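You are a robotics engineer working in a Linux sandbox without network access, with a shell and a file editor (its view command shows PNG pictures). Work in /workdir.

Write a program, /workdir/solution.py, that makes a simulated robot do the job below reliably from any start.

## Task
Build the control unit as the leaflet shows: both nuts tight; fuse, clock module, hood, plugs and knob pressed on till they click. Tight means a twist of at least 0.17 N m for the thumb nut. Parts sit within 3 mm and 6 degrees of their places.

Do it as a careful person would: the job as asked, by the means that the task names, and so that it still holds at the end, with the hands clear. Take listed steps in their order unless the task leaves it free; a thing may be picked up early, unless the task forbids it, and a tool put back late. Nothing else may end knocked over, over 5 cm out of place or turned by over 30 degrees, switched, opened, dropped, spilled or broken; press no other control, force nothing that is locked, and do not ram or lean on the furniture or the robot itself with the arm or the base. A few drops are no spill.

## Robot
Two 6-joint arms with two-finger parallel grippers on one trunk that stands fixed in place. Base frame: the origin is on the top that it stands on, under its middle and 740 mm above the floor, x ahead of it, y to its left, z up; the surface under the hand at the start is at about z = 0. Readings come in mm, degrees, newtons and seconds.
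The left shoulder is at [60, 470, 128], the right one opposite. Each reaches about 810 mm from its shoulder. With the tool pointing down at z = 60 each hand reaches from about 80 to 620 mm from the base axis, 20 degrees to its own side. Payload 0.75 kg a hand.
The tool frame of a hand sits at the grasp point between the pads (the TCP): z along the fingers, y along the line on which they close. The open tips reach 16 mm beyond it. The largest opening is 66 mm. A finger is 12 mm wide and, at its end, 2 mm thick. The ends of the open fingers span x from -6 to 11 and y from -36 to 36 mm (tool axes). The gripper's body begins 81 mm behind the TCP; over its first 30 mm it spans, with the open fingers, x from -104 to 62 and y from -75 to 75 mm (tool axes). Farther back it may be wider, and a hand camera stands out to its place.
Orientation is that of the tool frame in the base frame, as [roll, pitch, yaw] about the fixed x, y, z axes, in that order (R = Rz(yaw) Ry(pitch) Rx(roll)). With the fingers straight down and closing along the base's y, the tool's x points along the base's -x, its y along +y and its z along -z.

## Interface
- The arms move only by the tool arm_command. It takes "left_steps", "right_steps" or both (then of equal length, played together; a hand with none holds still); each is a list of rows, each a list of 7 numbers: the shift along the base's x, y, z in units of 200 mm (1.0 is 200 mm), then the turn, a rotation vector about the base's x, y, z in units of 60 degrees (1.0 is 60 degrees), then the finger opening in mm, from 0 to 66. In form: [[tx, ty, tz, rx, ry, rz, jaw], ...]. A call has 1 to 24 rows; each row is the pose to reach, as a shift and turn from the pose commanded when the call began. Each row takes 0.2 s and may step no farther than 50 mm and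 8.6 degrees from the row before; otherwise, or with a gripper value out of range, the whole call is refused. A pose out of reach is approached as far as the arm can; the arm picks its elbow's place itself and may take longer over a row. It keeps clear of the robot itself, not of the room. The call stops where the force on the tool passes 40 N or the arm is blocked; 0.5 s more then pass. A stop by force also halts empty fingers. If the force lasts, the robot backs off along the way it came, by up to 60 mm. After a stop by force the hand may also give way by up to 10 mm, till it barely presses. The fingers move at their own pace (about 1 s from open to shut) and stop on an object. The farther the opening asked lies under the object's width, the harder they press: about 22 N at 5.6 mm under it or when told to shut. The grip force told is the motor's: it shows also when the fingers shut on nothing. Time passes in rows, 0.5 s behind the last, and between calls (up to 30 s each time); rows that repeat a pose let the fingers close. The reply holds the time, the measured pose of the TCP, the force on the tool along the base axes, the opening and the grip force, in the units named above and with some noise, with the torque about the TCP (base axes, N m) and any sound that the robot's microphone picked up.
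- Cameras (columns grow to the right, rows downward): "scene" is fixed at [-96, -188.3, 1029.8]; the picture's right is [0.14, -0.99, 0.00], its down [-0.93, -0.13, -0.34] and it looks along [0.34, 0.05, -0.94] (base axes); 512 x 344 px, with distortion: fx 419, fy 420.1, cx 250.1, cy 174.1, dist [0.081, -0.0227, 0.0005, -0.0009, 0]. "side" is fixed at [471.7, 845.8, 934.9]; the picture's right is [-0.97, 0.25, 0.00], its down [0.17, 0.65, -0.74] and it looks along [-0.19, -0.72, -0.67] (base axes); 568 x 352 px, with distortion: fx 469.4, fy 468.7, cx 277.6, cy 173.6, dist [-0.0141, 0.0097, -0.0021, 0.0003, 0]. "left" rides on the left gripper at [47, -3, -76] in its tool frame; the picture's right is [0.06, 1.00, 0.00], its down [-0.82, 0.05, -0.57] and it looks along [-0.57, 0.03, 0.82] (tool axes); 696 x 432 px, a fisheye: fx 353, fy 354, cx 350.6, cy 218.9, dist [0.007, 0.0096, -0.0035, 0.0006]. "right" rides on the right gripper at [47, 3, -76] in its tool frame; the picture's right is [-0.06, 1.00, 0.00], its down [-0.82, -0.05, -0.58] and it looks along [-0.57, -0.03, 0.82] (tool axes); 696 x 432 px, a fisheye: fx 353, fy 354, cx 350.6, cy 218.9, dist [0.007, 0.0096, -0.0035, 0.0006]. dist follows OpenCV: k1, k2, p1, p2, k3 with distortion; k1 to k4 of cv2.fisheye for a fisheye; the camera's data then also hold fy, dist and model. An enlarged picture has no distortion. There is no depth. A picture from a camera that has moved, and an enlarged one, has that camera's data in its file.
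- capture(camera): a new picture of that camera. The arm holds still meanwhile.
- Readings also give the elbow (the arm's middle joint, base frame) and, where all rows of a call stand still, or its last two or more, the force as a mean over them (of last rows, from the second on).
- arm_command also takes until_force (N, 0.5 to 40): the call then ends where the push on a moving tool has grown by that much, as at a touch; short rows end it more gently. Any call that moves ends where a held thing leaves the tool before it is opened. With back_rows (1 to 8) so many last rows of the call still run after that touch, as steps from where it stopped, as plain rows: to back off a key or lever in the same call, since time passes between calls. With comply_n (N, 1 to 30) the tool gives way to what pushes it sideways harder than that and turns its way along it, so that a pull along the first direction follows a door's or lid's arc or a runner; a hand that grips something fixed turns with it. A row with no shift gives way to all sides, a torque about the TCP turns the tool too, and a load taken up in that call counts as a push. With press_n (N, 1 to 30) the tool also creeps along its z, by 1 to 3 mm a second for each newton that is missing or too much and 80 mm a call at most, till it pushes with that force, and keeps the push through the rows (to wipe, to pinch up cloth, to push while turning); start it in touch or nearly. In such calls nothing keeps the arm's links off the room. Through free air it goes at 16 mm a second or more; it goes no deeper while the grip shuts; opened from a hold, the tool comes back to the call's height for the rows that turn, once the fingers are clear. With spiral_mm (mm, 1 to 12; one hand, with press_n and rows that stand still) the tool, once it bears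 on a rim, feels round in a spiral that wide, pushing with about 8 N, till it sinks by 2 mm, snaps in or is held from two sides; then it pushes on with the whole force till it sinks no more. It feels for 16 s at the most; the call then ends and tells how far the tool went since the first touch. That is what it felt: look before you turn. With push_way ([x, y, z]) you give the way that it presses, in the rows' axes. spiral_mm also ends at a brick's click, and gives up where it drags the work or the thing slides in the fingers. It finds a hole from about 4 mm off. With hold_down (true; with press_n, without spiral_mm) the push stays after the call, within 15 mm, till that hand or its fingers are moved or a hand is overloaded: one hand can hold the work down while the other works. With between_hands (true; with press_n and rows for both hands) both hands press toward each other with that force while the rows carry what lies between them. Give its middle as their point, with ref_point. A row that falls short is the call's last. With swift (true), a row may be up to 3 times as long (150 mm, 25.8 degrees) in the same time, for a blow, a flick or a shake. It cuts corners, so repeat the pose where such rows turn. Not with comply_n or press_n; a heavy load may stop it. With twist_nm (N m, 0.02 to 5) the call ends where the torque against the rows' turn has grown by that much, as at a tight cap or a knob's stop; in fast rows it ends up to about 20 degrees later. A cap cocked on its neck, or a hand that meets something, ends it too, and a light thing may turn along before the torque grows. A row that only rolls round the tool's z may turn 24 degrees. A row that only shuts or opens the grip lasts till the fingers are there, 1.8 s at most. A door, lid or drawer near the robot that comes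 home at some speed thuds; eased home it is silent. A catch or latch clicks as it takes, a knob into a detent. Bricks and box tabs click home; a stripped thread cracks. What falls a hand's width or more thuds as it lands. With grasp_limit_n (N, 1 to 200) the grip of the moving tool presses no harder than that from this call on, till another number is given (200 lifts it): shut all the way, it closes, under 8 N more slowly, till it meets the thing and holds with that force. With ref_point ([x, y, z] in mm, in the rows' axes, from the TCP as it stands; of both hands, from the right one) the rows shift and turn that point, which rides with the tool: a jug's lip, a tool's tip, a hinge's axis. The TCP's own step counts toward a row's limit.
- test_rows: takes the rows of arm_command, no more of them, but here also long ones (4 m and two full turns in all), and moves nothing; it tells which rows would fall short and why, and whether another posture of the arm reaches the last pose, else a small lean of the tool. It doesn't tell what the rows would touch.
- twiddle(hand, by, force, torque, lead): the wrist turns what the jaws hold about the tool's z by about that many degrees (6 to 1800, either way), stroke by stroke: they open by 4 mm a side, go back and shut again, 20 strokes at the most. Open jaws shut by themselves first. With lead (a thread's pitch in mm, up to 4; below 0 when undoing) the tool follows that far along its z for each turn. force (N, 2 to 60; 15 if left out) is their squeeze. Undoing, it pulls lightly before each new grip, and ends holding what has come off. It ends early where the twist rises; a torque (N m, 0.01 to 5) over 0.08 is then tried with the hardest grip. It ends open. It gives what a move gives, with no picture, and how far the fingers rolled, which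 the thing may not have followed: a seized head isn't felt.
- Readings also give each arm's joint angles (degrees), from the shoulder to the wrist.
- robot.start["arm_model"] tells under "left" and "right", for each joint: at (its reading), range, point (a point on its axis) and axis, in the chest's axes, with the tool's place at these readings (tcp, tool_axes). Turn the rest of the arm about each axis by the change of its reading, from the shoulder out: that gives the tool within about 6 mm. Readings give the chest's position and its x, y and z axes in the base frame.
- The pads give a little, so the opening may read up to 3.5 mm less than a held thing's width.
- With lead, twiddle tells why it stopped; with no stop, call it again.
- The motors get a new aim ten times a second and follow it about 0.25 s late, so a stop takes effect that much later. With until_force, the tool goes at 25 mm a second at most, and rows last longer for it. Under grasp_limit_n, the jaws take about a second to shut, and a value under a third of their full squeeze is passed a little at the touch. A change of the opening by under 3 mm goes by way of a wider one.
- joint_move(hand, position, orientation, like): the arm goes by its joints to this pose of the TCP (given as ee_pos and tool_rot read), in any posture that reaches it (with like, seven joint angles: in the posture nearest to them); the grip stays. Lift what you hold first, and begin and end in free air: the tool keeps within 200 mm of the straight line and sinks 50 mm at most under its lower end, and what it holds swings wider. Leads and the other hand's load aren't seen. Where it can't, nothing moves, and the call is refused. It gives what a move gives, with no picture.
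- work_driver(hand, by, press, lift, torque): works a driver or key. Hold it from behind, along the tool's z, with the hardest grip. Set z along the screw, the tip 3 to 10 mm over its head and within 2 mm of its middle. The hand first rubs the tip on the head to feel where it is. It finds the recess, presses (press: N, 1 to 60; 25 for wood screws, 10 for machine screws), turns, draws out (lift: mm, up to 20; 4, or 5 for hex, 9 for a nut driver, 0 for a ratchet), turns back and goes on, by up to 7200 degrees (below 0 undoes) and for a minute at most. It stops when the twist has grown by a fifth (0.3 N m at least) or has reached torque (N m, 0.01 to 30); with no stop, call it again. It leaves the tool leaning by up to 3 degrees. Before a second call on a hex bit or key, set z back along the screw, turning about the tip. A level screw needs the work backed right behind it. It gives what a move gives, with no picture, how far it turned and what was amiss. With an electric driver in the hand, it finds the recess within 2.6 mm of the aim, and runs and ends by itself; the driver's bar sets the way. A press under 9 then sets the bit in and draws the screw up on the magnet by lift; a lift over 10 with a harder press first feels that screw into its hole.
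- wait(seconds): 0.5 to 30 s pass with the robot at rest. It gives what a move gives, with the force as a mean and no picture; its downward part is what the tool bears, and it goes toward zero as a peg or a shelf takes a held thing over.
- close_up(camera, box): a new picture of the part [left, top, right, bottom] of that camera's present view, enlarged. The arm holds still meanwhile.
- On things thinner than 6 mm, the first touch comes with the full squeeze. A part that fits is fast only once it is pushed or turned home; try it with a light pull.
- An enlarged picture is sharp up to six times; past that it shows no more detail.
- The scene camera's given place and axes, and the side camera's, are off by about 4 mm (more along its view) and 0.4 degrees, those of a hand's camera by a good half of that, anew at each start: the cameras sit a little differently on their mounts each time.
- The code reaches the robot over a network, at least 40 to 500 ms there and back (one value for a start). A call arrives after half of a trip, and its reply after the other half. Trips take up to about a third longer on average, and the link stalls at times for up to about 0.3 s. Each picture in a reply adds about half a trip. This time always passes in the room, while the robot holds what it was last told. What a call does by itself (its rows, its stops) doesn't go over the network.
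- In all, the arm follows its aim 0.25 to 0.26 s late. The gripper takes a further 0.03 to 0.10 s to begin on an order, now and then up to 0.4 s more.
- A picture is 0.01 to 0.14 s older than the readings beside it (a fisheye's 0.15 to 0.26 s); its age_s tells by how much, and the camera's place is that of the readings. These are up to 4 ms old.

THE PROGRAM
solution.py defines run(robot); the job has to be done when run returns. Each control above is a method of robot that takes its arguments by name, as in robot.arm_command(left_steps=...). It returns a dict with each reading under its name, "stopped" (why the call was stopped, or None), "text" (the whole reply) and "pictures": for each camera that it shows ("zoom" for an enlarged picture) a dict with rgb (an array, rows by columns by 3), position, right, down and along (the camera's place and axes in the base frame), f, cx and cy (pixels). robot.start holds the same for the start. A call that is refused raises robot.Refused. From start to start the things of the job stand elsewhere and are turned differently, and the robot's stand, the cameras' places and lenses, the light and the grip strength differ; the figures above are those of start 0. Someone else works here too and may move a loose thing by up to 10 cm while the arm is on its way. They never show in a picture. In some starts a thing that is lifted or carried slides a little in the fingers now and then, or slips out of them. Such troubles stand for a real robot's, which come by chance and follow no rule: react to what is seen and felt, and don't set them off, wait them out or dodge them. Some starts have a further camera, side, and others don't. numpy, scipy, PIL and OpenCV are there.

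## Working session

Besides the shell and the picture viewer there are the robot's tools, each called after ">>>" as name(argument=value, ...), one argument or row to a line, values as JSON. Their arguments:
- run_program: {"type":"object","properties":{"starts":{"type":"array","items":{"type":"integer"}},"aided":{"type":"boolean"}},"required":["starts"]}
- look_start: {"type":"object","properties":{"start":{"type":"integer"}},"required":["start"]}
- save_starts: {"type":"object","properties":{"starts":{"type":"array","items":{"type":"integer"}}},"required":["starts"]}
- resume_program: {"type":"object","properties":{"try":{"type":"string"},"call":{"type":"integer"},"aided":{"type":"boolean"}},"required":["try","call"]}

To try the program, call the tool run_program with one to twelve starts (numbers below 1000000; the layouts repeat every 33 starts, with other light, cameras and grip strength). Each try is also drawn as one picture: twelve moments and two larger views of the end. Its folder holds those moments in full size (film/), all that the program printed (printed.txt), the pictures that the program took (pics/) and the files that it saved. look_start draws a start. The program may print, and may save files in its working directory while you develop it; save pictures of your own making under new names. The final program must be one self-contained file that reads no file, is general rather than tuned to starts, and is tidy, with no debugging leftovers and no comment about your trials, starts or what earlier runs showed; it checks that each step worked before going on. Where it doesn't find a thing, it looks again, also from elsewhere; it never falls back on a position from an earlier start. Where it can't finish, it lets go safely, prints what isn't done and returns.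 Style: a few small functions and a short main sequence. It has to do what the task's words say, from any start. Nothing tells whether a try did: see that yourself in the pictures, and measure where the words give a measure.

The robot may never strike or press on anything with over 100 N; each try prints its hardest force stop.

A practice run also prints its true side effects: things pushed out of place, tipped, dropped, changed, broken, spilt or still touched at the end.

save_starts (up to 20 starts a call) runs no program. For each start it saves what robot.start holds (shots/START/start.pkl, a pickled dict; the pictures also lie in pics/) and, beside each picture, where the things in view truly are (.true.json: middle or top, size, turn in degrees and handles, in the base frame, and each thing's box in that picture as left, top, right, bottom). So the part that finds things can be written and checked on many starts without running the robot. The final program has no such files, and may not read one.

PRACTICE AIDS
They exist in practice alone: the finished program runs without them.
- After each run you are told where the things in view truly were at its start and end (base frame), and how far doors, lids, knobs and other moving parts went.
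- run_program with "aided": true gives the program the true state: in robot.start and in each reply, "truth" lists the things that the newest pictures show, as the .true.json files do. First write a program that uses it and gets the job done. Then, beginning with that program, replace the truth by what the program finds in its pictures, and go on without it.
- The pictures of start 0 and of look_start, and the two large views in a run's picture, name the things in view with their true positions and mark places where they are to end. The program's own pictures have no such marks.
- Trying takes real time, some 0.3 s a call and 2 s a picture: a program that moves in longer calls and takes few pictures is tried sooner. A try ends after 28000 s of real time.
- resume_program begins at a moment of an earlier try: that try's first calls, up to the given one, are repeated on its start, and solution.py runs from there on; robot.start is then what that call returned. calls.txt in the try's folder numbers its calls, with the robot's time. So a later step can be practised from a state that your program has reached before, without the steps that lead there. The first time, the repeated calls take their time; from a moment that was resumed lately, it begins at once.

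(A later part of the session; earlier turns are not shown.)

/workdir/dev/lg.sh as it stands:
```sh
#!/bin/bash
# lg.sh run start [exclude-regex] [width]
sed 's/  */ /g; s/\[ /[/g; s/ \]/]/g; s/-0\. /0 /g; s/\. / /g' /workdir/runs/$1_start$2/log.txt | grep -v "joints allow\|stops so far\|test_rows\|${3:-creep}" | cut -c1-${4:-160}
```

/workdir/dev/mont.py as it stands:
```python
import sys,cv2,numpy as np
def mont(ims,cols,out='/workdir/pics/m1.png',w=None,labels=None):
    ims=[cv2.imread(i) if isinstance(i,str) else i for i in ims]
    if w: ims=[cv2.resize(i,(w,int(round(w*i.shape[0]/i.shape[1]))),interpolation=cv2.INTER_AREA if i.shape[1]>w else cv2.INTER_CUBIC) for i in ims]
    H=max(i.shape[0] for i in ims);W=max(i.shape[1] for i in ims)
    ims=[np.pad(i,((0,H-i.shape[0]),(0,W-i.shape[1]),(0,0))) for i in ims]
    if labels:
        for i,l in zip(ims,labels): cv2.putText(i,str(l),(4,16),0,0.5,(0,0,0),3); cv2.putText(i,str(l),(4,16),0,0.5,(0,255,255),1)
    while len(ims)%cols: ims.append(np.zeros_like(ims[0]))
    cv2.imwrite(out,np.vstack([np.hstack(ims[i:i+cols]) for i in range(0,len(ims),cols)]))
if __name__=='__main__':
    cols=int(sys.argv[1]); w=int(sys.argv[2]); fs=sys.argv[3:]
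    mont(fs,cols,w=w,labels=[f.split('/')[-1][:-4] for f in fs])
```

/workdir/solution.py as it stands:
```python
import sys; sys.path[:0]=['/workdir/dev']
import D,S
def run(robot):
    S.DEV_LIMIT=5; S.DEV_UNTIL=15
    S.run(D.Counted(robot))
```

>>> run_program(
  starts=[73,72,45,49,53,57],
)

```text
start 73: the program ran to its end; ended at 1983 s after 1178 calls; force stops 0; side effects: none; picture: runs/046_start73/film.png
truly, at the start (base frame, mm): control unit base middle [292.0, -48.0, 36.0], turned 90.0 degrees; supply board middle [92.0, -253.0, 9.0], turned 154.0 degrees; logic board middle [410.0, -342.0, 16.0], turned 94.0 degrees; display board middle [152.0, -43.0, 16.0], turned 58.0 degrees; spacer middle [159.0, 158.0, 11.0], turned 81.0 degrees; spacer middle [431.0, 44.0, 11.0], turned -54.0 degrees; spacer middle [198.0, 259.0, 7.0], turned -178.0 degrees; spacer middle [321.0, 107.0, 25.0], turned -136.0 degrees; thumb nut middle [495.0, 198.0, 7.0], turned -76.0 degrees; thumb nut middle [244.0, -204.0, 15.0], turned 156.0 degrees; blade fuse middle [414.0, -70.0, 3.0], turned 48.0 degrees; clock module middle [377.0, -127.0, 9.0], turned -168.0 degrees; terminal plug middle [95.0, 172.0, 13.0], turned -170.0 degrees; terminal plug middle [388.0, 25.0, 13.0], turned -92.0 degrees; control knob middle [187.0, 131.0, 11.0], turned -98.0 degrees; control unit hood middle [275.0, -441.0, 38.0], turned 94.0 degrees
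truly, at the end (base frame, mm): control unit base middle [289.0, -48.0, 36.0], turned 90.0 degrees; supply board middle [288.0, -49.0, 24.0], turned 90.0 degrees; logic board middle [288.0, -48.0, 47.0], turned 90.0 degrees; display board middle [289.0, -48.0, 78.0], turned 90.0 degrees; spacer middle [286.0, 14.0, 51.0], turned 56.0 degrees; spacer middle [285.0, 14.0, 28.0], turned -78.0 degrees; spacer middle [286.0, -110.0, 51.0], turned 107.0 degrees; spacer middle [285.0, -110.0, 28.0], turned -97.0 degrees; thumb nut middle [286.0, -110.0, 70.0], turned 149.0 degrees; thumb nut middle [285.0, 14.0, 70.0], turned 24.0 degrees; blade fuse middle [285.0, -40.0, 27.0], turned 90.0 degrees; clock module middle [285.0, -44.0, 51.0], turned -90.0 degrees; terminal plug middle [275.0, -63.0, 85.0], turned -90.0 degrees; terminal plug middle [275.0, -28.0, 85.0], turned -89.0 degrees; control knob middle [300.0, -29.0, 92.0], turned -100.0 degrees; control unit hood middle [289.0, -48.0, 45.0], turned 90.0 degrees
calibration [[ 0.7   0.08  0.05 -2.01  2.32  1.24  0.83  0.39  0.79 -0.01 -0.21 -0.14 -0.34  2.62  0.35]
 [-1.37  0.21  0.29  4.8   0.99 -0.22 -2.27  1.05  0.93 -0.03 -0.02 -0.03  0.34 -2.62 -0.35]] 2920 5333
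spacer: the spacer is not where it was
The control unit is built.

start 72: the program ran to its end; ended at 2335 s after 1509 calls; force stops 0; side effects: none; picture: runs/046_start72/film.png
truly, at the start (base frame, mm): control unit base middle [244.0, -42.0, 36.0], turned -83.0 degrees; supply board middle [158.0, -187.0, 16.0], turned 175.0 degrees; logic board middle [345.0, -315.0, 18.0], turned 11.0 degrees; display board middle [340.0, -50.0, 16.0], turned -86.0 degrees; spacer middle [154.0, 89.0, 11.0], turned 2.0 degrees; spacer middle [412.0, 85.0, 11.0], turned 45.0 degrees; spacer middle [169.0, 128.0, 7.0], turned 96.0 degrees; spacer middle [369.0, -156.0, 11.0], turned 85.0 degrees; thumb nut middle [207.0, 170.0, 21.0], turned 123.0 degrees; thumb nut middle [159.0, -125.0, 7.0], turned -20.0 degrees; blade fuse middle [302.0, 69.0, 3.0], turned -163.0 degrees; clock module middle [414.0, -51.0, 9.0], turned -7.0 degrees; terminal plug middle [461.0, 68.0, 13.0], turned 140.0 degrees; terminal plug middle [400.0, 16.0, 13.0], turned 136.0 degrees; control knob middle [155.0, 23.0, 8.0], turned 177.0 degrees; control unit hood middle [231.0, -498.0, 38.0], turned 64.0 degrees
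truly, at the end (base frame, mm): control unit base middle [244.0, -51.0, 36.0], turned -83.0 degrees; supply board middle [245.0, -51.0, 24.0], turned -83.0 degrees; logic board middle [244.0, -51.0, 47.0], turned -83.0 degrees; display board middle [244.0, -50.0, 78.0], turned -83.0 degrees; spacer middle [239.0, 12.0, 28.0], turned -9.0 degrees; spacer middle [255.0, -111.0, 28.0], turned 46.0 degrees; spacer middle [255.0, -112.0, 51.0], turned -31.0 degrees; spacer middle [240.0, 12.0, 51.0], turned 97.0 degrees; thumb nut middle [255.0, -112.0, 70.0], turned 18.0 degrees; thumb nut middle [240.0, 11.0, 70.0], turned -15.0 degrees; blade fuse middle [249.0, -59.0, 27.0], turned 97.0 degrees; clock module middle [248.0, -55.0, 52.0], turned 96.0 degrees; terminal plug middle [256.0, -33.0, 85.0], turned 96.0 degrees; terminal plug middle [260.0, -68.0, 85.0], turned 98.0 degrees; control knob middle [236.0, -70.0, 92.0], turned 153.0 degrees; control unit hood middle [244.0, -51.0, 45.0], turned -83.0 degrees
calibration [[-0.66 -0.02  0.17  2.77  0.67  2.03 -5.01  0.14  7.16 -0.18 -0.13 -0.07 -0.51 -0.01 -0.71]
 [-0.36 -0.08 -0.29  2.01  0.53  0.39 -0.97  0.19 -2.16 -0.17  0.06  0.05  0.51  0.01  0.71]] 3258 5594
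fuse: the fuse is not where it was
spacer: the spacer is not home
spacer: the fingers missed the spacer
knob: the unit is not where it was
knob: the unit is not where it was
The control unit is built.

start 45: the program ran to its end; ended at 1850 s after 1001 calls; force stops 0; side effects: none; picture: runs/046_start45/film.png
truly, at the start (base frame, mm): control unit base middle [248.0, -126.0, 36.0], turned 128.0 degrees; supply board middle [297.0, -307.0, 22.0], turned -88.0 degrees; logic board middle [375.0, -304.0, 21.0], turned -88.0 degrees; display board middle [209.0, -450.0, 18.0], turned -88.0 degrees; spacer middle [365.0, -125.0, 11.0], turned -63.0 degrees; spacer middle [378.0, -15.0, 25.0], turned -126.0 degrees; spacer middle [149.0, -248.0, 11.0], turned 85.0 degrees; spacer middle [148.0, -103.0, 11.0], turned -153.0 degrees; thumb nut middle [116.0, -29.0, 7.0], turned 90.0 degrees; thumb nut middle [451.0, -101.0, 7.0], turned -157.0 degrees; blade fuse middle [408.0, -184.0, 3.0], turned 115.0 degrees; clock module middle [173.0, 25.0, 9.0], turned -119.0 degrees; terminal plug middle [164.0, 131.0, 13.0], turned 126.0 degrees; terminal plug middle [203.0, 123.0, 13.0], turned -162.0 degrees; control knob middle [443.0, -236.0, 8.0], turned -31.0 degrees; control unit hood middle [424.0, -506.0, 38.0], turned -89.0 degrees
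truly, at the end (base frame, mm): control unit base middle [250.0, -124.0, 36.0], turned 128.0 degrees; supply board middle [250.0, -123.0, 24.0], turned 128.0 degrees; logic board middle [250.0, -124.0, 47.0], turned 128.0 degrees; display board middle [250.0, -123.0, 78.0], turned 128.0 degrees; spacer middle [286.0, -175.0, 51.0], turned -40.0 degrees; spacer middle [286.0, -174.0, 28.0], turned -140.0 degrees; spacer middle [209.0, -76.0, 51.0], turned 155.0 degrees; spacer middle [210.0, -77.0, 28.0], turned -158.0 degrees; thumb nut middle [210.0, -76.0, 70.0], turned 59.0 degrees; thumb nut middle [285.0, -175.0, 70.0], turned 163.0 degrees; blade fuse middle [243.0, -118.0, 28.0], turned 128.0 degrees; clock module middle [245.0, -122.0, 51.0], turned -53.0 degrees; terminal plug middle [248.0, -144.0, 85.0], turned 128.0 degrees; terminal plug middle [227.0, -117.0, 85.0], turned -52.0 degrees; control knob middle [247.0, -101.0, 92.0], turned -23.0 degrees; control unit hood middle [250.0, -124.0, 45.0], turned 127.0 degrees
calibration [[-0.47 -0.01 -0.39 -0.35 -2.04 -2.16  2.17  0.3  -2.58  0.11 -0.   -0.02 -0.39 -0.14  0.17]
 [-0.32  0.06 -0.5  -0.74  1.16  1.69  1.1   0.78 -1.83  0.05  0.13  0.1   0.39  0.14 -0.17]] 4119 6758
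spacer: the spacer is not where it was
The control unit is built.

start 49: the program ran to its end; ended at 2480 s after 1461 calls; force stops 0; side effects: none; picture: runs/046_start49/film.png
truly, at the start (base frame, mm): control unit base middle [272.0, -52.0, 36.0], turned -95.0 degrees; supply board middle [308.0, -248.0, 22.0], turned -95.0 degrees; logic board middle [433.0, -115.0, 8.0], turned -92.0 degrees; display board middle [185.0, -255.0, 24.0], turned -96.0 degrees; spacer middle [152.0, -14.0, 11.0], turned 139.0 degrees; spacer middle [354.0, -98.0, 11.0], turned 160.0 degrees; spacer middle [245.0, 152.0, 25.0], turned -176.0 degrees; spacer middle [453.0, 265.0, 11.0], turned -80.0 degrees; thumb nut middle [346.0, -37.0, 7.0], turned -69.0 degrees; thumb nut middle [145.0, 89.0, 7.0], turned 112.0 degrees; blade fuse middle [262.0, 223.0, 3.0], turned -60.0 degrees; clock module middle [175.0, -89.0, 9.0], turned -30.0 degrees; terminal plug middle [423.0, -5.0, 13.0], turned 167.0 degrees; terminal plug middle [512.0, 180.0, 13.0], turned -10.0 degrees; control knob middle [334.0, 74.0, 22.0], turned 31.0 degrees; control unit hood middle [263.0, -423.0, 38.0], turned 0.0 degrees
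truly, at the end (base frame, mm): control unit base middle [276.0, -62.0, 36.0], turned -99.0 degrees; supply board middle [276.0, -62.0, 24.0], turned -99.0 degrees; logic board middle [275.0, -62.0, 47.0], turned -99.0 degrees; display board middle [275.0, -61.0, 78.0], turned -100.0 degrees; spacer middle [269.0, -123.0, 28.0], turned 134.0 degrees; spacer middle [268.0, -123.0, 51.0], turned 168.0 degrees; spacer middle [289.0, -1.0, 28.0], turned 147.0 degrees; spacer middle [289.0, -1.0, 51.0], turned -100.0 degrees; thumb nut middle [269.0, -123.0, 70.0], turned -99.0 degrees; thumb nut middle [289.0, -1.0, 70.0], turned 26.0 degrees; blade fuse middle [278.0, -71.0, 28.0], turned 81.0 degrees; terminal plug middle [292.0, -49.0, 85.0], turned -99.0 degrees; terminal plug middle [286.0, -82.0, 85.0], turned -99.0 degrees; control knob middle [261.0, -78.0, 92.0], turned -7.0 degrees; control unit hood middle [276.0, -62.0, 45.0], turned -99.0 degrees; buzzer middle [295.0, 285.0, 16.0], turned 0.0 degrees
calibration [[-0.2   0.3  -0.28  1.88  2.24  1.29 -3.45  0.12  0.2  -0.13 -0.14 -0.09  0.69 -1.49 -0.08]
 [ 1.58  0.07  0.06 -3.41 -0.93 -1.62  0.09  0.79  1.49  0.06  0.06  0.02 -0.69  1.49  0.08]] 3086 5329
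clock module: the clock module is not home
The control unit is built.

start 53: the program ran to its end; ended at 2028 s after 1241 calls; force stops 0; side effects: none; picture: runs/046_start53/film.png
truly, at the start (base frame, mm): control unit base middle [276.0, -65.0, 36.0], turned 117.0 degrees; supply board middle [231.0, -272.0, 22.0], turned -96.0 degrees; logic board middle [308.0, -280.0, 21.0], turned -96.0 degrees; display board middle [76.0, -300.0, 22.0], turned -50.0 degrees; spacer middle [412.0, -78.0, 11.0], turned 153.0 degrees; spacer middle [440.0, 130.0, 25.0], turned -127.0 degrees; spacer middle [177.0, 164.0, 11.0], turned -77.0 degrees; spacer middle [449.0, 64.0, 11.0], turned 9.0 degrees; thumb nut middle [257.0, 195.0, 21.0], turned -64.0 degrees; thumb nut middle [132.0, 185.0, 7.0], turned 61.0 degrees; blade fuse middle [422.0, -163.0, 3.0], turned 8.0 degrees; clock module middle [376.0, -138.0, 9.0], turned 70.0 degrees; terminal plug middle [50.0, 158.0, 13.0], turned 131.0 degrees; terminal plug middle [451.0, -55.0, 13.0], turned 42.0 degrees; control knob middle [159.0, 65.0, 8.0], turned 100.0 degrees; control unit hood middle [424.0, -405.0, 38.0], turned 98.0 degrees
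truly, at the end (base frame, mm): control unit base middle [277.0, -68.0, 36.0], turned 117.0 degrees; supply board middle [277.0, -68.0, 24.0], turned 117.0 degrees; logic board middle [277.0, -68.0, 47.0], turned 117.0 degrees; display board middle [278.0, -68.0, 78.0], turned 117.0 degrees; spacer middle [303.0, -125.0, 51.0], turned 177.0 degrees; spacer middle [303.0, -125.0, 28.0], turned -129.0 degrees; spacer middle [247.0, -14.0, 51.0], turned -90.0 degrees; spacer middle [247.0, -14.0, 28.0], turned -34.0 degrees; thumb nut middle [247.0, -14.0, 70.0], turned -48.0 degrees; thumb nut middle [302.0, -125.0, 70.0], turned 56.0 degrees; blade fuse middle [271.0, -62.0, 28.0], turned 117.0 degrees; clock module middle [273.0, -66.0, 51.0], turned 117.0 degrees; terminal plug middle [272.0, -88.0, 85.0], turned 117.0 degrees; terminal plug middle [257.0, -57.0, 85.0], turned 116.0 degrees; control knob middle [279.0, -46.0, 92.0], turned 103.0 degrees; control unit hood middle [277.0, -68.0, 45.0], turned 117.0 degrees
calibration [[ 0.26  0.11 -0.2  -0.09  0.83  4.91 -1.76  3.71  2.7   0.01 -0.08 -0.05  0.4   0.33  0.06]
 [ 0.53  0.1   0.15 -0.63 -1.26  2.45 -0.43  1.12 -1.56  0.12 -0.21 -0.14 -0.4  -0.33 -0.06]] 2783 5305
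spacer: the spacer is not where it was
spacer: the spacer is not where it was
nut: the nut is not where it was
The control unit is built.

start 57: the program ran to its end; ended at 1482 s after 938 calls; force stops 0; side effects: none; picture: runs/046_start57/film.png
truly, at the start (base frame, mm): control unit base middle [257.0, -36.0, 36.0], turned -87.0 degrees; supply board middle [231.0, -273.0, 22.0], turned -86.0 degrees; logic board middle [341.0, -301.0, 20.0], turned 74.0 degrees; display board middle [98.0, -194.0, 16.0], turned -96.0 degrees; spacer middle [366.0, -64.0, 11.0], turned 79.0 degrees; spacer middle [398.0, 224.0, 25.0], turned 14.0 degrees; spacer middle [330.0, 14.0, 11.0], turned -12.0 degrees; spacer middle [322.0, -148.0, 11.0], turned 151.0 degrees; thumb nut middle [92.0, 81.0, 7.0], turned -55.0 degrees; thumb nut middle [452.0, 79.0, 12.0], turned 43.0 degrees; blade fuse middle [330.0, -85.0, 3.0], turned -61.0 degrees; clock module middle [121.0, -77.0, 9.0], turned -46.0 degrees; terminal plug middle [315.0, -45.0, 13.0], turned 90.0 degrees; terminal plug middle [173.0, 126.0, 13.0], turned 18.0 degrees; control knob middle [169.0, -34.0, 8.0], turned -51.0 degrees; control unit hood middle [257.0, -513.0, 38.0], turned -44.0 degrees
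truly, at the end (base frame, mm): control unit base middle [253.0, -39.0, 36.0], turned -85.0 degrees; supply board middle [254.0, -40.0, 24.0], turned -85.0 degrees; logic board middle [253.0, -39.0, 47.0], turned -85.0 degrees; display board middle [253.0, -39.0, 78.0], turned -85.0 degrees; spacer middle [250.0, 23.0, 51.0], turned 81.0 degrees; spacer middle [250.0, 23.0, 28.0], turned -28.0 degrees; spacer middle [261.0, -100.0, 28.0], turned -20.0 degrees; spacer middle [262.0, -100.0, 51.0], turned 159.0 degrees; thumb nut middle [251.0, 23.0, 70.0], turned -174.0 degrees; thumb nut middle [262.0, -101.0, 70.0], turned 74.0 degrees; blade fuse middle [257.0, -48.0, 28.0], turned 95.0 degrees; clock module middle [256.0, -43.0, 51.0], turned -85.0 degrees; terminal plug middle [266.0, -23.0, 85.0], turned 96.0 degrees; terminal plug middle [269.0, -57.0, 85.0], turned 96.0 degrees; control knob middle [244.0, -59.0, 92.0], turned -68.0 degrees; control unit hood middle [253.0, -39.0, 45.0], turned -85.0 degrees
calibration [[ 0.66 -0.26 -0.35 -2.51 -0.53 -1.9  -2.46 -0.32  0.29  0.07  0.07  0.04  0.51  0.62  0.64]
 [ 0.37 -0.09 -0.47 -1.32 -0.16 -0.09 -0.96 -0.88  1.27  0.1  -0.09 -0.05 -0.51 -0.62 -0.64]] 3057 5558
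The control unit is built.
```

```bash
cd /workdir; cp bak/solution_043.py solution.py; uptime; ps aux --sort=-%cpu | head -4 | cut -c1-150; for r in runs/046_* runs/043_start{35,38,44,46}; do echo $r $(ls -ltr --time-style=+%H:%M $r $r/pics | awk '$6~/:/{print $6}' | sort | sed -n '1p;$p'); done; dev/lg.sh 046 49 "creep\|bear" 130 | awk '/^checkpoint 5 /,/^checkpoint 6 /'; dev/lg.sh 046 72 "creep\|bear" 130 | grep -B14 -A2 "spacer is not home"
```

```text
 17:46:04 up  5:08,  0 users,  load average: 0.08, 0.07, 0.02
USER       PID %CPU %MEM    VSZ   RSS TTY      STAT START   TIME COMMAND
root       433  0.8  0.0      0     0 ?        I    12:37   2:38 [kdamond.0]
root         1  0.7  0.3  65756 13224 ?        S<Ll 12:37   2:19 /process_api --firecracker-init --addr 0.0.0.0:2024 --max-ws-buffer-size 32768 --bloc
runs/046_start45 00:00 16:52
runs/046_start49 00:00 17:43
runs/046_start53 00:00 16:54
runs/046_start57 00:00 16:45
runs/046_start72 00:00 17:06
runs/046_start73 00:00 17:08
runs/043_start35 00:00 15:36
runs/043_start38 00:00 15:36
runs/043_start44 00:00 15:25
runs/043_start46 00:00 15:36
checkpoint 5 call 307 clock 532.10
examine right [-0.7 0.5 0 0.7 1.5 0.5] tilt 1.60 0.68 0.64 o 0.78 [0 0 -0.1] [p35]
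hover [0.3 -0.1 0 0 0 -0.2] 0.84 tilt 0.06 [0 -3.4 24.5] [p36]
shut [-0.5 -0.1 -0.1 -0.2 -0.1 -0.2] 22.80 23.40
in hand [0 0.2 0.8 0.2 -0.6 -0.] 0.84 22.80 [p37]
track [0.2 0.5 0.2 0.2 0.2 -0.] -0.25 1 0.67 0.67 [p38]
guide [0 0 0 0 0 0.] 0.68
 close in 0.58 [-0.9 0 0.7 -0.1 -1 0.5]
in hand [-0.2 -0.1 0.3 0.2 0.1 0.] 0.74 22.80 [p39]
probe [0.4 0 1.4 -0.3 -0.8 1.] [1.4 1.3] [0.0, 2.0, 7.7]
home -0.58 [1.0, 2.4, 22.4]
in hand [-0.1 0 0.2 0 2.6 0.1] 0.72 22.80 [p40]
probe [0 -0.2 -0.8 -0.1 1.7 0.9] [-0.8 -0.9] [1.0, 2.4, 22.4]
track [0.3 0.2 -0.6 0 0.1 0.] -0.83 1 0.64 0.64 [p41]
placed [-0.6 -0.4 2.5 -1.1 -1.7 1.3] 0.47 0.36 [p42]
 close in 0.65 [0 0.6 -0.6 -0.2 -0.1 -0.3]
felt 0.59 2.50
track [0.1 -0.3 -0.3 0 -0.1 0.] -1.11 1 0.72 0.72 [p43]
placed [-0.5 -1.2 2 -4.6 -1.3 -0.1] 0.49 0.38 [p44]
TROUBLE clock module: the clock module is not home 
survey tray:0.42 foam:0.53 rack:0.53 hood:0.64 disp:0.47 spac:0.60 gree:0.59 spac:0.57 oran:0.56 nut:0.55 nut:0.49 knob:0.47
track [0.1 -0.2 -0.4 0 -0.5 -0.] -0.44 1 0.76 0.76 [p45]
placed [-1.1 -0.6 0.5 -2.7 4.5 1.5] 0.58 0.46 [p46]
 close in 2.70 [-1.8 -1.8 -1 -0.6 0.6 -0.]
 close in 0.72 [-0.5 -0.4 0.6 0.3 0 0.6]
felt 0.08 0.47
track [-0.2 -0.6 -0.2 -0.1 0.3 -0.] -0.63 1 0.69 0.69 [p47]
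placed [0.2 -1.1 1 -2.8 0.1 1.4] 0.63 0.47 [p48]
checkpoint 6 call 469 clock 820.70
shut [0.1 0.5 -0.6 0.3 0 0.] 13.00 14
down [-1 1.2 0.7 0.2 0 -0.3]
examine right [-0.1 1.5 -5 0 -1.1 -1.7] tilt 1.12 0.48 0.48 o 0.69 [0 0 0.] [p25]
hover [-0.2 1.1 0 0 0 0.] 0.77 tilt 0.07 [2.8 2 24.5] [p26]
shut [-0.7 -0.6 -1.3 0 -0.5 0.] 12.90 14
in hand [-0.4 0.4 -0.3 0.3 1.3 -0.] 0.64 12.90 [p27]
track [0.6 0.5 -0.4 -0.1 -0.4 -0.3] -0.77 27 0.57 0.57 [p28]
guide [-0.6 0 0 0 0 0.1] 0.52
 close in 0.44 [0.2 -0.5 0.7 0.3 -0.2 -0.]
in hand [0.1 0.1 -0.3 0 0.1 0.] 0.66 12.90 [p29]
probe [0.2 0 51.7 0.2 -0.1 -0.] [51.6 51.7] [0.2, 2.4, 2.3]
home 0.47 [0.5, 2.9, 3.0]
track [0.8 0 0.5 0.2 0.2 -0.4] -0.31 1 0.61 0.61 [p30]
placed [4 3 -5.9 1.4 -6.4 14.1] 0.66 0.57 [p31]
TROUBLE spacer: the spacer is not home 
survey tray:0.48 foam:0.50 rack:0.58 hood:0.54 logi:0.53 disp:0.36 nut:0.60 cloc:0.59 spac:0.56 gree:0.56 spac:0.56 knob:0.55 oran
track [0.6 0.5 0.1 0 0 -0.1] 0.06 27 0.58 0.58 [p32]
```

```bash
cd /workdir; dev/lg.sh 046 72 "creep\|bear" 130 | awk '/^checkpoint 14 /,/^checkpoint 15 /' | cut -c1-110; for s in 73 72 45 49 53 57; do echo $s snaps $(grep -c "snap" runs/046_start$s/log.txt) pops $(grep -c "pop" runs/046_start$s/log.txt) probes $(grep -c "^probe" runs/046_start$s/log.txt) $(grep "^level" runs/046_start$s/log.txt) $(grep -c CRASH runs/046_start$s/log.txt) $(grep "heard" runs/046_start$s/log.txt | grep -v snap | sort | uniq -c | tr '\n' ' '); done
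```

```text
checkpoint 14 call 1258 clock 1938.00
examine right [0.8 1.1 -3 -0.1 0.2 -2.6] tilt 0.22 0.50 0.50 0.15 o 0.73 [0 0 2.3] [p126]
hover [-0.5 0.6 0 0 0 -0.] 0.85 tilt 0.06 [3.4 -0.1 19.5] [p127]
shut [-0.3 -0.5 -2.5 -0.2 0 0.4] 21.00 21.70
in hand [-0.3 0.6 -0.9 0.4 -1.1 0.] 0.77 21.00 [p128]
track [1.3 -3 -0.7 0.1 0.1 -0.7] -1.13 27 0.38 0.38 [p129]
TROUBLE knob: the unit is not where it was 
down [-0.7 -0.2 0 0.4 -0.2 0.4]
survey tray:0.50 foam:0.52 rack:0.56 knob:0.59
track [-0.1 1.2 -0.8 -0.1 -0.1 -0.] -0.82 1 0.70 0.70 [p130]
placed [5.2 0.2 5.1 1.4 -15.3 -3.3] 0.21 0.12 [p131]
examine right [0.8 1.3 -4.9 0.2 -0.7 -2.4] tilt 0.77 0.42 0.42 0.12 o 0.73 [0 0 -0.] [p132]
hover [0.2 0.3 0 0 0 0.] 0.80 tilt 0.01 [3.3 0.8 20.4] [p133]
shut [-0.4 -0.5 0.4 -0.6 -0.3 0.3] 20.80 21.70
in hand [-0.6 0.2 -1.1 -0.7 1.9 -0.] 0.72 20.70 [p134]
track [1.3 -2.4 -0.1 -0.1 0.2 -0.2] -0.88 27 0.34 0.34 [p135]
TROUBLE knob: the unit is not where it was 
down [-0.2 -0.4 -1.6 0.2 -0.3 -0.2]
survey tray:0.49 foam:0.50 rack:0.57 knob:0.58
track [0.5 0.4 -0.9 -0.1 -0.3 0.1] -0.92 1 0.74 0.74 [p136]
placed [1 4.3 10.5 14.1 -5 -0.7] 0.19 0.09 [p137]
examine right [-0.7 -0.3 -2.4 -1.4 0.1 -8.] tilt 1.45 0.59 0.58 0.19 o 0.79 [0 0 1.7] [p138]
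hover [-0.3 1.6 0 0 0 -0.] 0.88 tilt 0.05 [-2.9 1.8 19.5] [p139]
shut [-0.1 -0.6 -1.1 -0.1 0.1 0.2] 21.10 21.70
in hand [-0.7 0.6 -0.8 0.3 -1.2 -0.] 0.79 21.10 [p140]
track [1.3 -0.4 0.2 -0.2 0.1 -0.6] -0.69 1 0.65 0.65 [p141]
guide [-0.4 0.3 0 0 0 0.1] 0.61
 close in 1.33 [-0.5 1.3 0.6 -0.1 -1.3 0.2]
 close in 0.54 [-0.5 0.2 -1 -0.4 -0.1 -0.2]
in hand [0 0 0 0 -0.1 -0.2] 0.81 21.10 [p142]
probe [-0.5 0.6 4 -0.2 -0.2 0.] [4 3.9] [-0.7, 2.0, 2.6]
 ** heard: snap
home 0.77 [0.5, 2.5, 14.4]
checkpoint 15 call 1507 clock 2330.50
73 snaps 6 pops 0 probes 13 level -1.52 -0.96 -0.09 -2.08 -3.07 0
72 snaps 6 pops 0 probes 12 level 0.53 0.80 0.11 0.27 1.58 0
45 snaps 6 pops 0 probes 15 level 1.61 1.94 2.09 1.28 0.63 0
49 snaps 5 pops 0 probes 15 level 0.59 0.51 0.50 0.68 0.95 0
53 snaps 6 pops 0 probes 13 level -0.18 0.45 0.66 -1.15 -0.81 0
57 snaps 6 pops 0 probes 12 level 1.61 2.80 3.69 0.41 0.41 0
```

```bash
cd /workdir; for r in runs/046_*; do echo $r $(for i in $(seq 1 15); do stat -c %y $r/ck_$i.pkl | cut -c12-16; done); done; for r in runs/043_*; do echo $r $(ls -ltr --time-style=+%H:%M $r/pics | awk '$6~/:/{print $6}' | sed -n '1p;$p') $(stat -c %y $r/printed.txt | cut -c12-16) $(wc -l < $r/calls.txt); done; grep "^checkpoint" runs/046_start49/log.txt | awk '{printf "%s ",$4}'; echo; dev/lg.sh 046 49 "creep" 130 | awk '/^checkpoint 5 /,/^checkpoint 6 /' | head -40; python3 dev/mont.py 3 520 runs/046_start49/p039* runs/046_start49/p048* runs/046_start72/p129* runs/046_start72/p135* runs/046_start72/p031* runs/046_start72/p141*
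```

```text
runs/046_start45 15:54 15:56 15:57 15:59 16:00 16:02 16:04 16:09 16:10 16:33 16:44 16:46 16:47 16:49 16:51
runs/046_start49 15:54 15:57 15:58 15:59 16:00 16:07 16:08 16:10 16:11 17:13 17:28 17:30 17:33 17:36 17:38
runs/046_start53 15:54 15:55 15:57 15:58 15:59 16:01 16:05 16:10 16:11 16:34 16:45 16:47 16:49 16:50 16:52
runs/046_start57 15:53 15:55 15:56 15:57 15:59 16:01 16:02 16:04 16:05 16:26 16:38 16:40 16:41 16:43 16:44
runs/046_start72 15:53 15:58 16:00 16:05 16:06 16:08 16:09 16:14 16:15 16:36 16:46 16:48 16:50 16:52 17:04
runs/046_start73 15:54 15:56 15:58 15:59 16:01 16:04 16:09 16:11 16:12 16:37 16:55 16:58 17:01 17:04 17:07
runs/043_start35 00:00 00:00 14:34 1157
runs/043_start38 00:00 00:00 14:49 1259
runs/043_start44 00:00 00:00 14:51 1601
runs/043_start46 00:00 00:00 14:33 1106
runs/043_start51 00:00 00:00 14:57 1564
runs/043_start55 00:00 00:00 14:39 1199
runs/043_start62 00:00 00:00 14:30 1077
runs/043_start63 00:00 00:00 14:31 1033
runs/043_start65 00:00 00:00 14:42 1427
runs/043_start67 00:00 00:00 15:17 1730
runs/043_start72 00:00 00:00 15:02 1762
runs/043_start73 00:00 00:00 14:40 1598
118 194 231 268 307 469 504 540 573 1082 1265 1298 1333 1376 1412 
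checkpoint 5 call 307 clock 532.10
examine right [-0.7 0.5 0 0.7 1.5 0.5] tilt 1.60 0.68 0.64 o 0.78 [0 0 -0.1] [p35]
hover [0.3 -0.1 0 0 0 -0.2] 0.84 tilt 0.06 [0 -3.4 24.5] [p36]
shut [-0.5 -0.1 -0.1 -0.2 -0.1 -0.2] 22.80 23.40
in hand [0 0.2 0.8 0.2 -0.6 -0.] 0.84 22.80 [p37]
track [0.2 0.5 0.2 0.2 0.2 -0.] -0.25 1 0.67 0.67 [p38]
guide [0 0 0 0 0 0.] 0.68
 close in 0.58 [-0.9 0 0.7 -0.1 -1 0.5]
 bear 3.14 [1.1, 1.1, 5.5] [0.7 0.9]
 bear 2.23 [0.6, 1.5, 5.2] [-0.4 -0.8]
 bear 1.03 [-0.3, 0.7, 8.6] [0.2 0.1]
 bear -0.59 [0.0, 2.0, 7.7] [0.2 -0.]
in hand [-0.2 -0.1 0.3 0.2 0.1 0.] 0.74 22.80 [p39]
probe [0.4 0 1.4 -0.3 -0.8 1.] [1.4 1.3] [0.0, 2.0, 7.7]
 bear 5.60 [-1.9, -2.6, 12.4] [-0.3 -0.3]
 bear 5.52 [0.2, 1.1, 17.5] [0.1 -0.1]
 bear 5.42 [1.0, 2.4, 22.4] [0.1 0.1]
home -0.58 [1.0, 2.4, 22.4]
in hand [-0.1 0 0.2 0 2.6 0.1] 0.72 22.80 [p40]
probe [0 -0.2 -0.8 -0.1 1.7 0.9] [-0.8 -0.9] [1.0, 2.4, 22.4]
track [0.3 0.2 -0.6 0 0.1 0.] -0.83 1 0.64 0.64 [p41]
placed [-0.6 -0.4 2.5 -1.1 -1.7 1.3] 0.47 0.36 [p42]
 close in 0.65 [0 0.6 -0.6 -0.2 -0.1 -0.3]
 bear 12.53 [0.9, 0.8, 6.6] [0.1 0.4]
 bear 12.43 [2.9, 3.2, 8.2] [-0.3 -0.3]
 bear 12.43 [-0.1, -2.6, 12.3] [-0.1 -0.1]
 bear 12.27 [-1.6, -2.7, 15.9] [0 0.1]
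 bear 12.17 [-0.2, -0.6, 21.5] [0 0.2]
 bear 12.07 [-2.2, -4.4, 23.6] [0 0.]
 bear 12.09 [1.7, 1.2, 31.1] [0.1 0.3]
felt 0.59 2.50
track [0.1 -0.3 -0.3 0 -0.1 0.] -1.11 1 0.72 0.72 [p43]
placed [-0.5 -1.2 2 -4.6 -1.3 -0.1] 0.49 0.38 [p44]
TROUBLE clock module: the clock module is not home 
survey tray:0.42 foam:0.53 rack:0.53 hood:0.64 disp:0.47 spac:0.60 gree:0.59 spac:0.57 oran:0.56 nut:0.55 nut:0.49 knob:0.47
track [0.1 -0.2 -0.4 0 -0.5 -0.] -0.44 1 0.76 0.76 [p45]
placed [-1.1 -0.6 0.5 -2.7 4.5 1.5] 0.58 0.46 [p46]
 close in 2.70 [-1.8 -1.8 -1 -0.6 0.6 -0.]
 close in 0.72 [-0.5 -0.4 0.6 0.3 0 0.6]
 bear 13.92 [1.2, 3.4, 8.4] [0.6 0.7]
```

View /workdir/pics/m1.png

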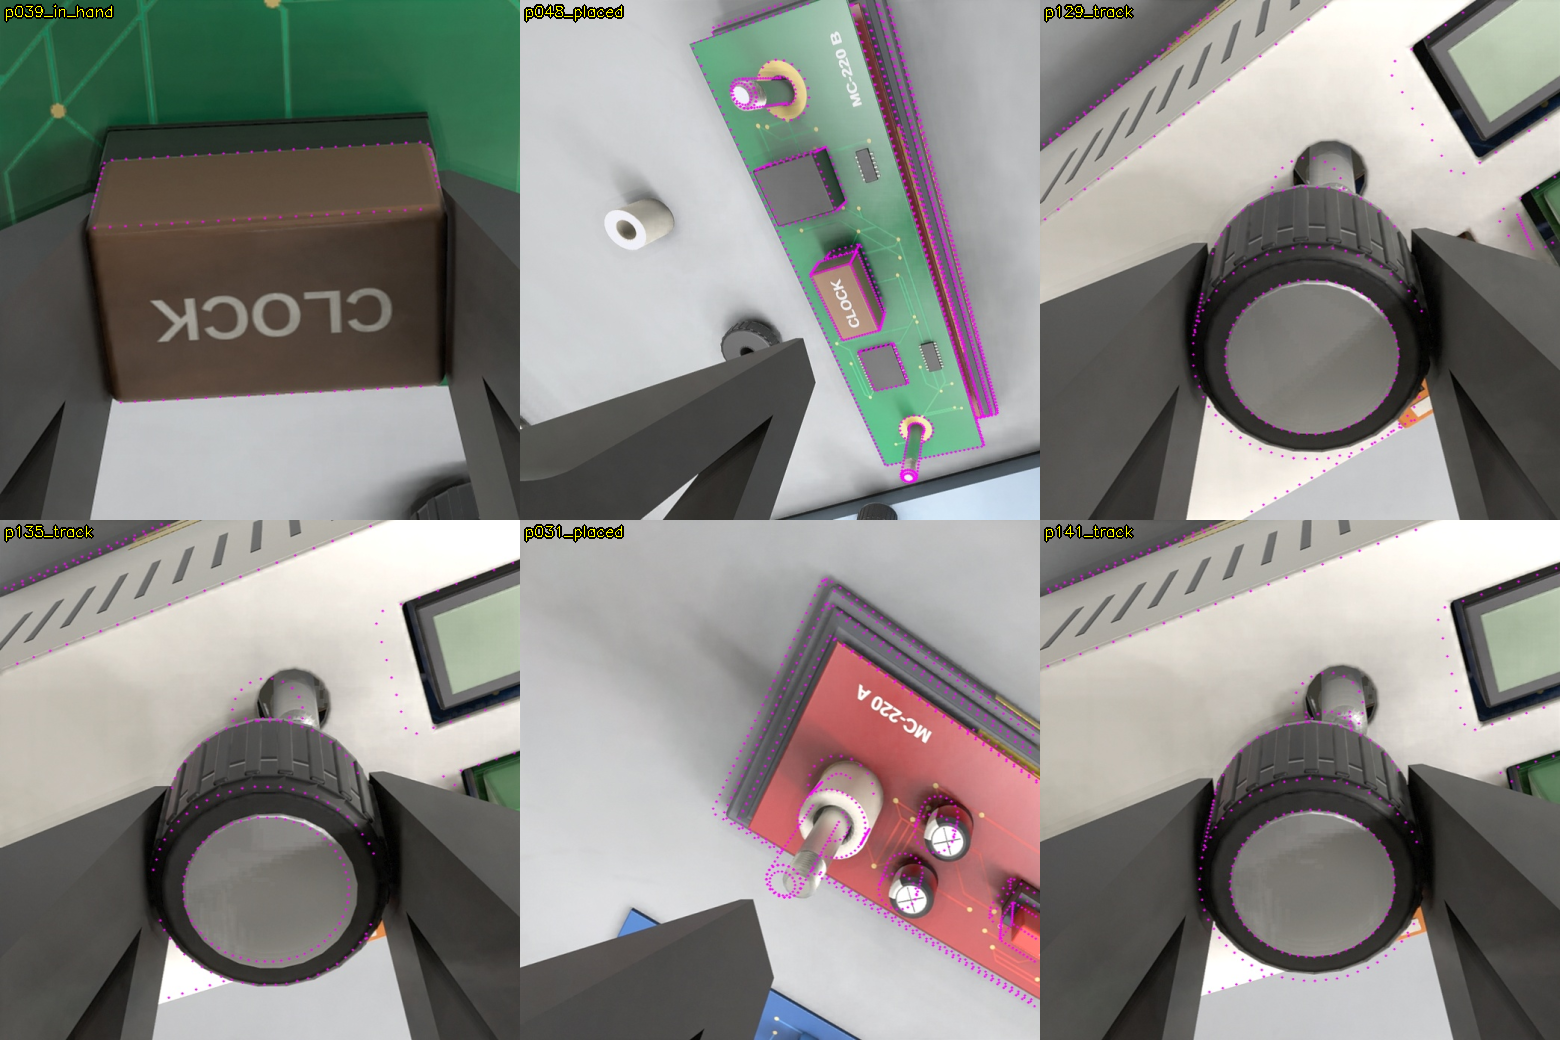

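```bash
cd /workdir; dev/lg.sh 046 49 "creep\|bear" 110 | awk '/^checkpoint 9 /,/^checkpoint 10 /' | grep "^nut\|rolled\|crept\|grip\|probe\|home\|placed\|tighten" | awk '/^nut/{printf "\n"} {printf "%s |", $0}' | cut -c1-230; for s in 45 53 57 72 73; do echo; echo -n "$s: "; grep "^nut" runs/046_start$s/log.txt | sed 's/\[/ /; s/  */ /g' | awk '{printf "%s/%s ",$2,$5}'; done
```

```text
probe [-0.1 0.1 5 -0.2 -0.6 0.2] [4.9 5.] [0.9, -0.3, 8.0] |home 5.01 [0.9, -0.3, 8.0] |placed [-0.4 0.2 5 0 0.1 1.4] 0.80 0.59 [p76] |
nut 330 [-0.3 0.1 5.5 -0.1 0 0.] 0.79 [p78] | grip [0.4 -0.3 -3.8 0 -0.3 0.1] 22.80 [3.6, -6.5, 7.3] -0.010 | rolled 328.45 -2.18 [-0.3, -1.8, 10.5] 0.050 |
nut 330 [-0.3 0.2 4.3 0.2 -0.2 0.] 0.75 [p80] | grip [0.1 0 -1.4 0.7 0.4 0.3] 22.60 [3.5, -7.8, 3.0] 0.090 | rolled 329.39 -1.64 [-0.7, -0.8, 13.0] 0.010 |
nut 330 [-0.3 0.3 3.8 0.1 -0.2 0.] 0.79 [p82] | grip [-0.5 1.1 -0.8 1 0.5 0.6] 22.40 [-3.6, 5.2, 0.2] 0.040 | rolled 329.01 -2.91 [0.3, -2.6, 12.5] 0.060 |
nut 330 [-0.3 0.3 2.5 0.2 -0.3 0.] 0.80 [p84] | grip [0.2 -1.2 -1.9 0.3 0 1.2] 22.10 [0.0, -1.4, 3.0] -0.070 | rolled 329.45 -1.89 [0.5, -1.2, 13.9] 0.070 |
nut 330 [-0.3 0.2 1.8 0.2 -0.1 -0.] 0.79 [p86] | grip [0.6 -0.8 0 0.4 0.2 -0.1] 22.10 [2.9, -2.4, 1.7] 0.080 | rolled 329.38 -2.05 [3.3, -3.2, 14.5] 0.080 |
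nut 330 [0 -0.2 0.1 0.2 0 0.] 0.78 [p88] | grip [0.7 -2.4 -1.5 0.1 -0.1 1.2] 22.30 [3.0, -2.2, 4.9] -0.130 | crept 314.66 -1.96 [2.1, -4.0, 13.1] 0.040 |
nut 330 [0.1 -0.2 -0.7 0.3 0 0.] 0.74 [p90] | grip [0.6 -2.3 -0.2 0.1 -0.1 -0.] 22.90 [2.6, -1.7, 2.8] 0.040 | crept 211.31 -3.64 [-0.6, 2.4, 13.7] 0.220 | tighten 214.11 -3.74 [-0.5, 2.5, 13.8] 0.190 | tighten 217.16 -3.85 [0.3, 
nut 330 [0.5 -0.2 -1.2 0.2 0.3 0.] 0.79 [p92] | grip [0.6 -1.4 -0.7 0.5 0.2 1.3] 22.80 [1.7, -3.2, 3.3] 0.000 | crept 2.53 -0.58 [-3.0, 4.0, -2.8] -0.190 | tighten 4.53 -1.47 [-2.2, 3.4, 12.7] 0.150 | tighten 7.16 -1.86 [-0.5, -2.
nut 330 [0.4 -0.1 -1.7 0.2 0.2 0.] 0.86 [p94] | grip [0.2 0.8 -0.3 -0.7 -0.3 -0.5] 22.90 [0.9, -0.8, 0.2] 0.060 | crept 1.15 -0.86 [-0.3, -0.7, 0.3] -0.240 | tighten 2.97 -1.83 [-1.2, 4.2, 13.0] 0.290 | tighten 5.97 -2.35 [0.5, -0
nut 330 [0.4 -0.1 -1.6 0.2 0.2 0.] 0.85 [p96] | grip [1.2 -2 -1.5 0.3 0.2 -0.4] 22.10 [0.8, -3.0, 5.6] 0.040 | crept 4.82 -1.34 [0.4, -0.4, 0.0] -0.140 | tighten 6.85 -1.74 [-2.0, 1.6, 15.2] 0.190 | tighten 9.88 -1.75 [-0.8, 1.6, 
nut 330 [0.4 -0.2 -1.6 0.2 0 0.] 0.87 [p98] | grip [0 -0.2 -0.4 0.4 0.3 -0.1] 22.80 [-1.3, 2.7, 2.7] 0.050 | crept 2.13 -0.97 [-1.3, 1.8, -2.5] -0.300 | tighten 3.68 -1.92 [-2.8, 5.5, 13.0] 0.190 | tighten 6.76 -2.43 [-2.1, 4.3, 1
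nut 330 [0.4 -0.2 -1.8 0.2 0.2 0.] 0.87 [p100] | grip [0.3 -0.2 -1.2 -0.2 0.2 -0.2] 22.50 [0.1, -1.5, 3.6] 0.060 | crept 1.53 -0.73 [2.7, -2.3, 1.0] -0.260 | tighten 3.29 -1.60 [-2.6, 4.0, 13.2] 0.240 | tighten 6.84 -1.86 [-2.8, 7
nut 330 [0.4 -0.2 -1.8 0.2 0.2 0.] 0.87 [p102] | grip [0.3 0.5 -1.1 0.5 0 -0.8] 22.80 [-3.5, 3.8, 1.8] 0.060 | crept 6.64 -1.13 [2.9, -3.6, 3.1] -0.290 | tighten 8.60 -2.17 [-0.8, 1.0, 15.2] 0.110 | tighten 11.72 -2.21 [0.3, 0.2, 
nut 330 [0.3 -0.2 -1.7 0.1 0.3 0.] 0.86 [p104] | grip [0.5 -0.1 -0.7 0.4 0.5 -0.4] 22.60 [-1.6, 0.0, 3.6] 0.070 | crept 1.44 -0.52 [-2.1, 4.1, -2.6] -0.080 | tighten 3.63 -1.89 [-1.4, 2.6, 11.9] 0.300 | tighten 6.66 -2.38 [-3.7, 7
nut 330 [0.3 -0.2 -1.8 0.3 0.2 0.] 0.86 [p106] | grip [0.5 -0.2 -3 0.5 0.2 -0.7] 22.50 [2.3, -5.2, 8.3] 0.030 | crept 3.25 0.10 [-0.4, 0.3, 1.4] -0.230 | tighten 5.11 -0.26 [-2.1, 3.8, 12.7] 0.200 | tighten 8.33 -0.29 [-3.2, 7.4, 
nut 330 [0.4 -0.2 -1.7 0.3 0.1 0.] 0.87 [p108] | grip [0.6 0.9 -0.3 0.1 0.2 0.2] 23.00 [-3.0, 4.8, 1.8] 0.050 | crept 2.11 -0.70 [2.9, -3.2, 1.6] -0.240 | tighten 3.86 -1.41 [-1.6, 2.8, 15.2] 0.240 | tighten 6.94 -1.95 [-2.9, 6.1,
nut 330 [0.3 -0.2 -1.6 0.2 0.1 0.] 0.87 [p110] | grip [1.5 -0.6 0.3 0.9 0.9 -0.5] 22.00 [-3.2, 5.6, -0.4] -0.030 | crept 0.97 -1.71 [-3.7, 5.8, -2.5] -0.050 | tighten 2.97 -2.72 [-2.7, 4.2, 13.6] 0.270 | tighten 6.08 -3.11 [-2.6, 

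45: 330/5.8 330/4.3 330/3.4 330/2.7 330/1.3 330/0.6 330/-0.3 330/5.3 330/4.5 330/3.7 330/2.4 330/1.6 330/0.7 330/-0.3 
53: 330/5.3 330/4.1 330/3.2 330/2.2 330/1.3 330/0.5 330/-0.5 330/6. 330/4.2 330/3.2 330/2.5 330/1.5 330/0.8 330/-0.4 
57: 330/5.4 330/4. 330/3. 330/1.9 330/1.1 330/0.2 330/-0.7 330/4.5 330/4.8 330/3.9 330/2.9 330/2.2 330/1.9 330/0.3 
72: 330/4.7 330/4. 330/3.7 330/2.6 330/1.4 330/1.5 330/-0.1 330/5.4 330/4.2 330/3.3 330/2.4 330/1.1 330/0.6 330/-0.1 
73: 330/4.2 330/3.8 330/3. 330/2.1 330/0.9 330/0.4 330/-0.4 330/5.3 330/3.6 330/2.8 330/2.1 330/1.1 330/0.3 330/-1.1 330/-1.2 
```

```bash
cd /workdir; dev/lg.sh 046 49 "creep\|bear" 110 | awk '/^checkpoint 9 /,/^checkpoint 11 /' | grep "^track\|crept\|tighten" | awk '/^track/{printf "\n%s %s yaw %s |",$2,$3,$7} /crept/{printf " crept %s %s:",$2,$NF} /tighten/{printf " %.2f",$NF}' | grep crept; for r in runs/046_start{45,53,57,72,73} runs/035_start* runs/034_start*; do echo -n "${r: -2} "; grep "crept\|tighten\|checkpoint 10" $r/log.txt | awk '/check/{printf " ||"} /crept/{c=sprintf(" c%.2f:",$NF)} /tighten/{printf "%s %.2f",c,$NF; c=""}'; echo; done
```

```text
[-0.2 0.2 yaw 0.] | crept 314.66 0.040:
[0.1 -0.9 yaw -0.1] | crept 211.31 0.220: 0.19 0.13 0.13 0.11 0.17 0.12
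[-0.6 -0.7 yaw 0.3] | crept 2.53 -0.190: 0.15 0.19 0.17 0.13 0.14 0.12
[0.9 0.2 yaw 1.8] | crept 1.15 -0.240: 0.29 0.21 0.14 0.16 0.14 0.12
[0.6 -1.9 yaw -0.6] | crept 4.82 -0.140: 0.19 0.18 0.19 0.19 0.20 0.23
[1 -1.7 yaw -0.8] | crept 2.13 -0.300: 0.19 0.19 -0.09 0.15 0.12 0.17
[0.9 -2.5 yaw -0.3] | crept 1.53 -0.260: 0.24 0.14 0.17 0.15 0.17 0.19
[1.3 -2 yaw -0.6] | crept 6.64 -0.290: 0.11 0.17 0.14 0.14 0.17 0.25
[0.9 -2.3 yaw -0.5] | crept 1.44 -0.080: 0.30 0.21 0.17 0.21 0.19 0.18
[1.1 -2 yaw -0.8] | crept 3.25 -0.230: 0.20 0.20 0.22 0.22 0.22 0.23
[0.4 -0.8 yaw -0.4] | crept 2.11 -0.240: 0.24 0.22 0.24 0.13 0.16 0.18
[1.1 -1.5 yaw -0.6] | crept 0.97 -0.050: 0.27 0.33
[0.3 0.2 yaw 0.1] | crept 314.75 0.130:
[0.5 -0.5 yaw 0.] | crept 210.14 0.290: 0.24 0.30 0.31
45  c-0.31: 0.22 0.22 0.25 0.25 0.27 0.39 || c0.24: 0.25 0.29 0.29 0.33
53  c0.21: 0.26 0.27 0.25 0.33 || c0.25: 0.25 0.27 0.32
57  c0.25: 0.27 0.27 0.31 || c-0.25: 0.25 0.31
72  c-0.21: 0.30 0.30 0.31 || c0.24: 0.25 0.22 0.29 0.28 0.31
73  c-0.23: 0.23 0.27 0.29 0.31 || c0.22: 0.21 0.25 0.29 0.25 0.27 0.29 c-0.19: 0.27 0.36
30  c-0.22: 0.30 0.29 0.31 || c0.23: 0.26 0.28 0.32
31  c0.25: 0.24 0.25 0.27 0.14 0.16 0.16 c-0.30: 0.06 0.09 0.11 0.15 0.19 0.16 c-0.19: 0.24 0.26 0.25 0.19 0.15 0.12 c-0.20: 0.26 0.32 || c-0.20: 0.37
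32 
33  c-0.24: 0.36 || c0.22: 0.19 0.18 0.19 0.19 0.17 0.14 c-0.20: 0.22 0.30 0.25 0.13 0.17 0.19 c-0.38: 0.24 0.24 0.23 0.03 0.18 0.29 c-0.14: 0.21 0.16 0.17 0.19 0.17 0.23 c-0.32: 0.35
34 
36  c0.24: 0.15 0.14 0.17 0.18 0.17 0.17 c-0.31: 0.36 || c-0.35: 0.34
37  c-0.31: 0.32 || c0.23: 0.22 0.23 0.28 0.27 0.30 0.28 c-0.25: 0.28 0.33
39  c-0.25: 0.29 0.28 0.39 || c0.23: 0.26 0.27 0.31
40  c-0.28: 0.33 || c0.29: 0.31
41  c0.23: 0.26 0.25 0.29 0.35 || c0.23: 0.25 0.25 0.29 0.29 0.29 0.30 c-0.21: 0.28 0.33
42  c0.26: 0.18 0.19 0.13 0.16 0.19 0.15 c-0.20: 0.33 || c0.23: 0.23 0.20 0.13 0.08 0.17 0.23 c-0.19: 0.32
43  c-0.37: 0.37 || c0.26: 0.26 0.28 0.28 0.21 0.22 0.26 c-0.21: 0.31
20  c-0.26: 0.30 0.38 || c-0.29: 0.27 0.35
21  c-0.30: 0.22 0.27 0.37 || c-0.26: 0.36
22 
23  c-0.26: 0.33 || c-0.20: 0.27 0.14 0.34
24  c-0.36: 0.29 0.43 || c0.29: 0.34
25  c-0.15: 0.31 || c-0.27: 0.30 0.31
26  c-0.23: 0.29 0.32 || c-0.31: 0.33
27  c-0.18: 0.35 || c-0.02: 0.29 0.32
28  c-0.14: 0.17 0.14 0.23 0.21 0.22 0.21 c-0.25: 0.23 0.20 0.18 0.17 0.15 0.19 c-0.24: 0.29 0.26 0.28 0.24 0.23 0.28 c-0.23: 0.30 0.26 0.31 || c0.30: 0.26 0.37
29  c0.24: 0.24 0.33 || c-0.23: 0.35
```

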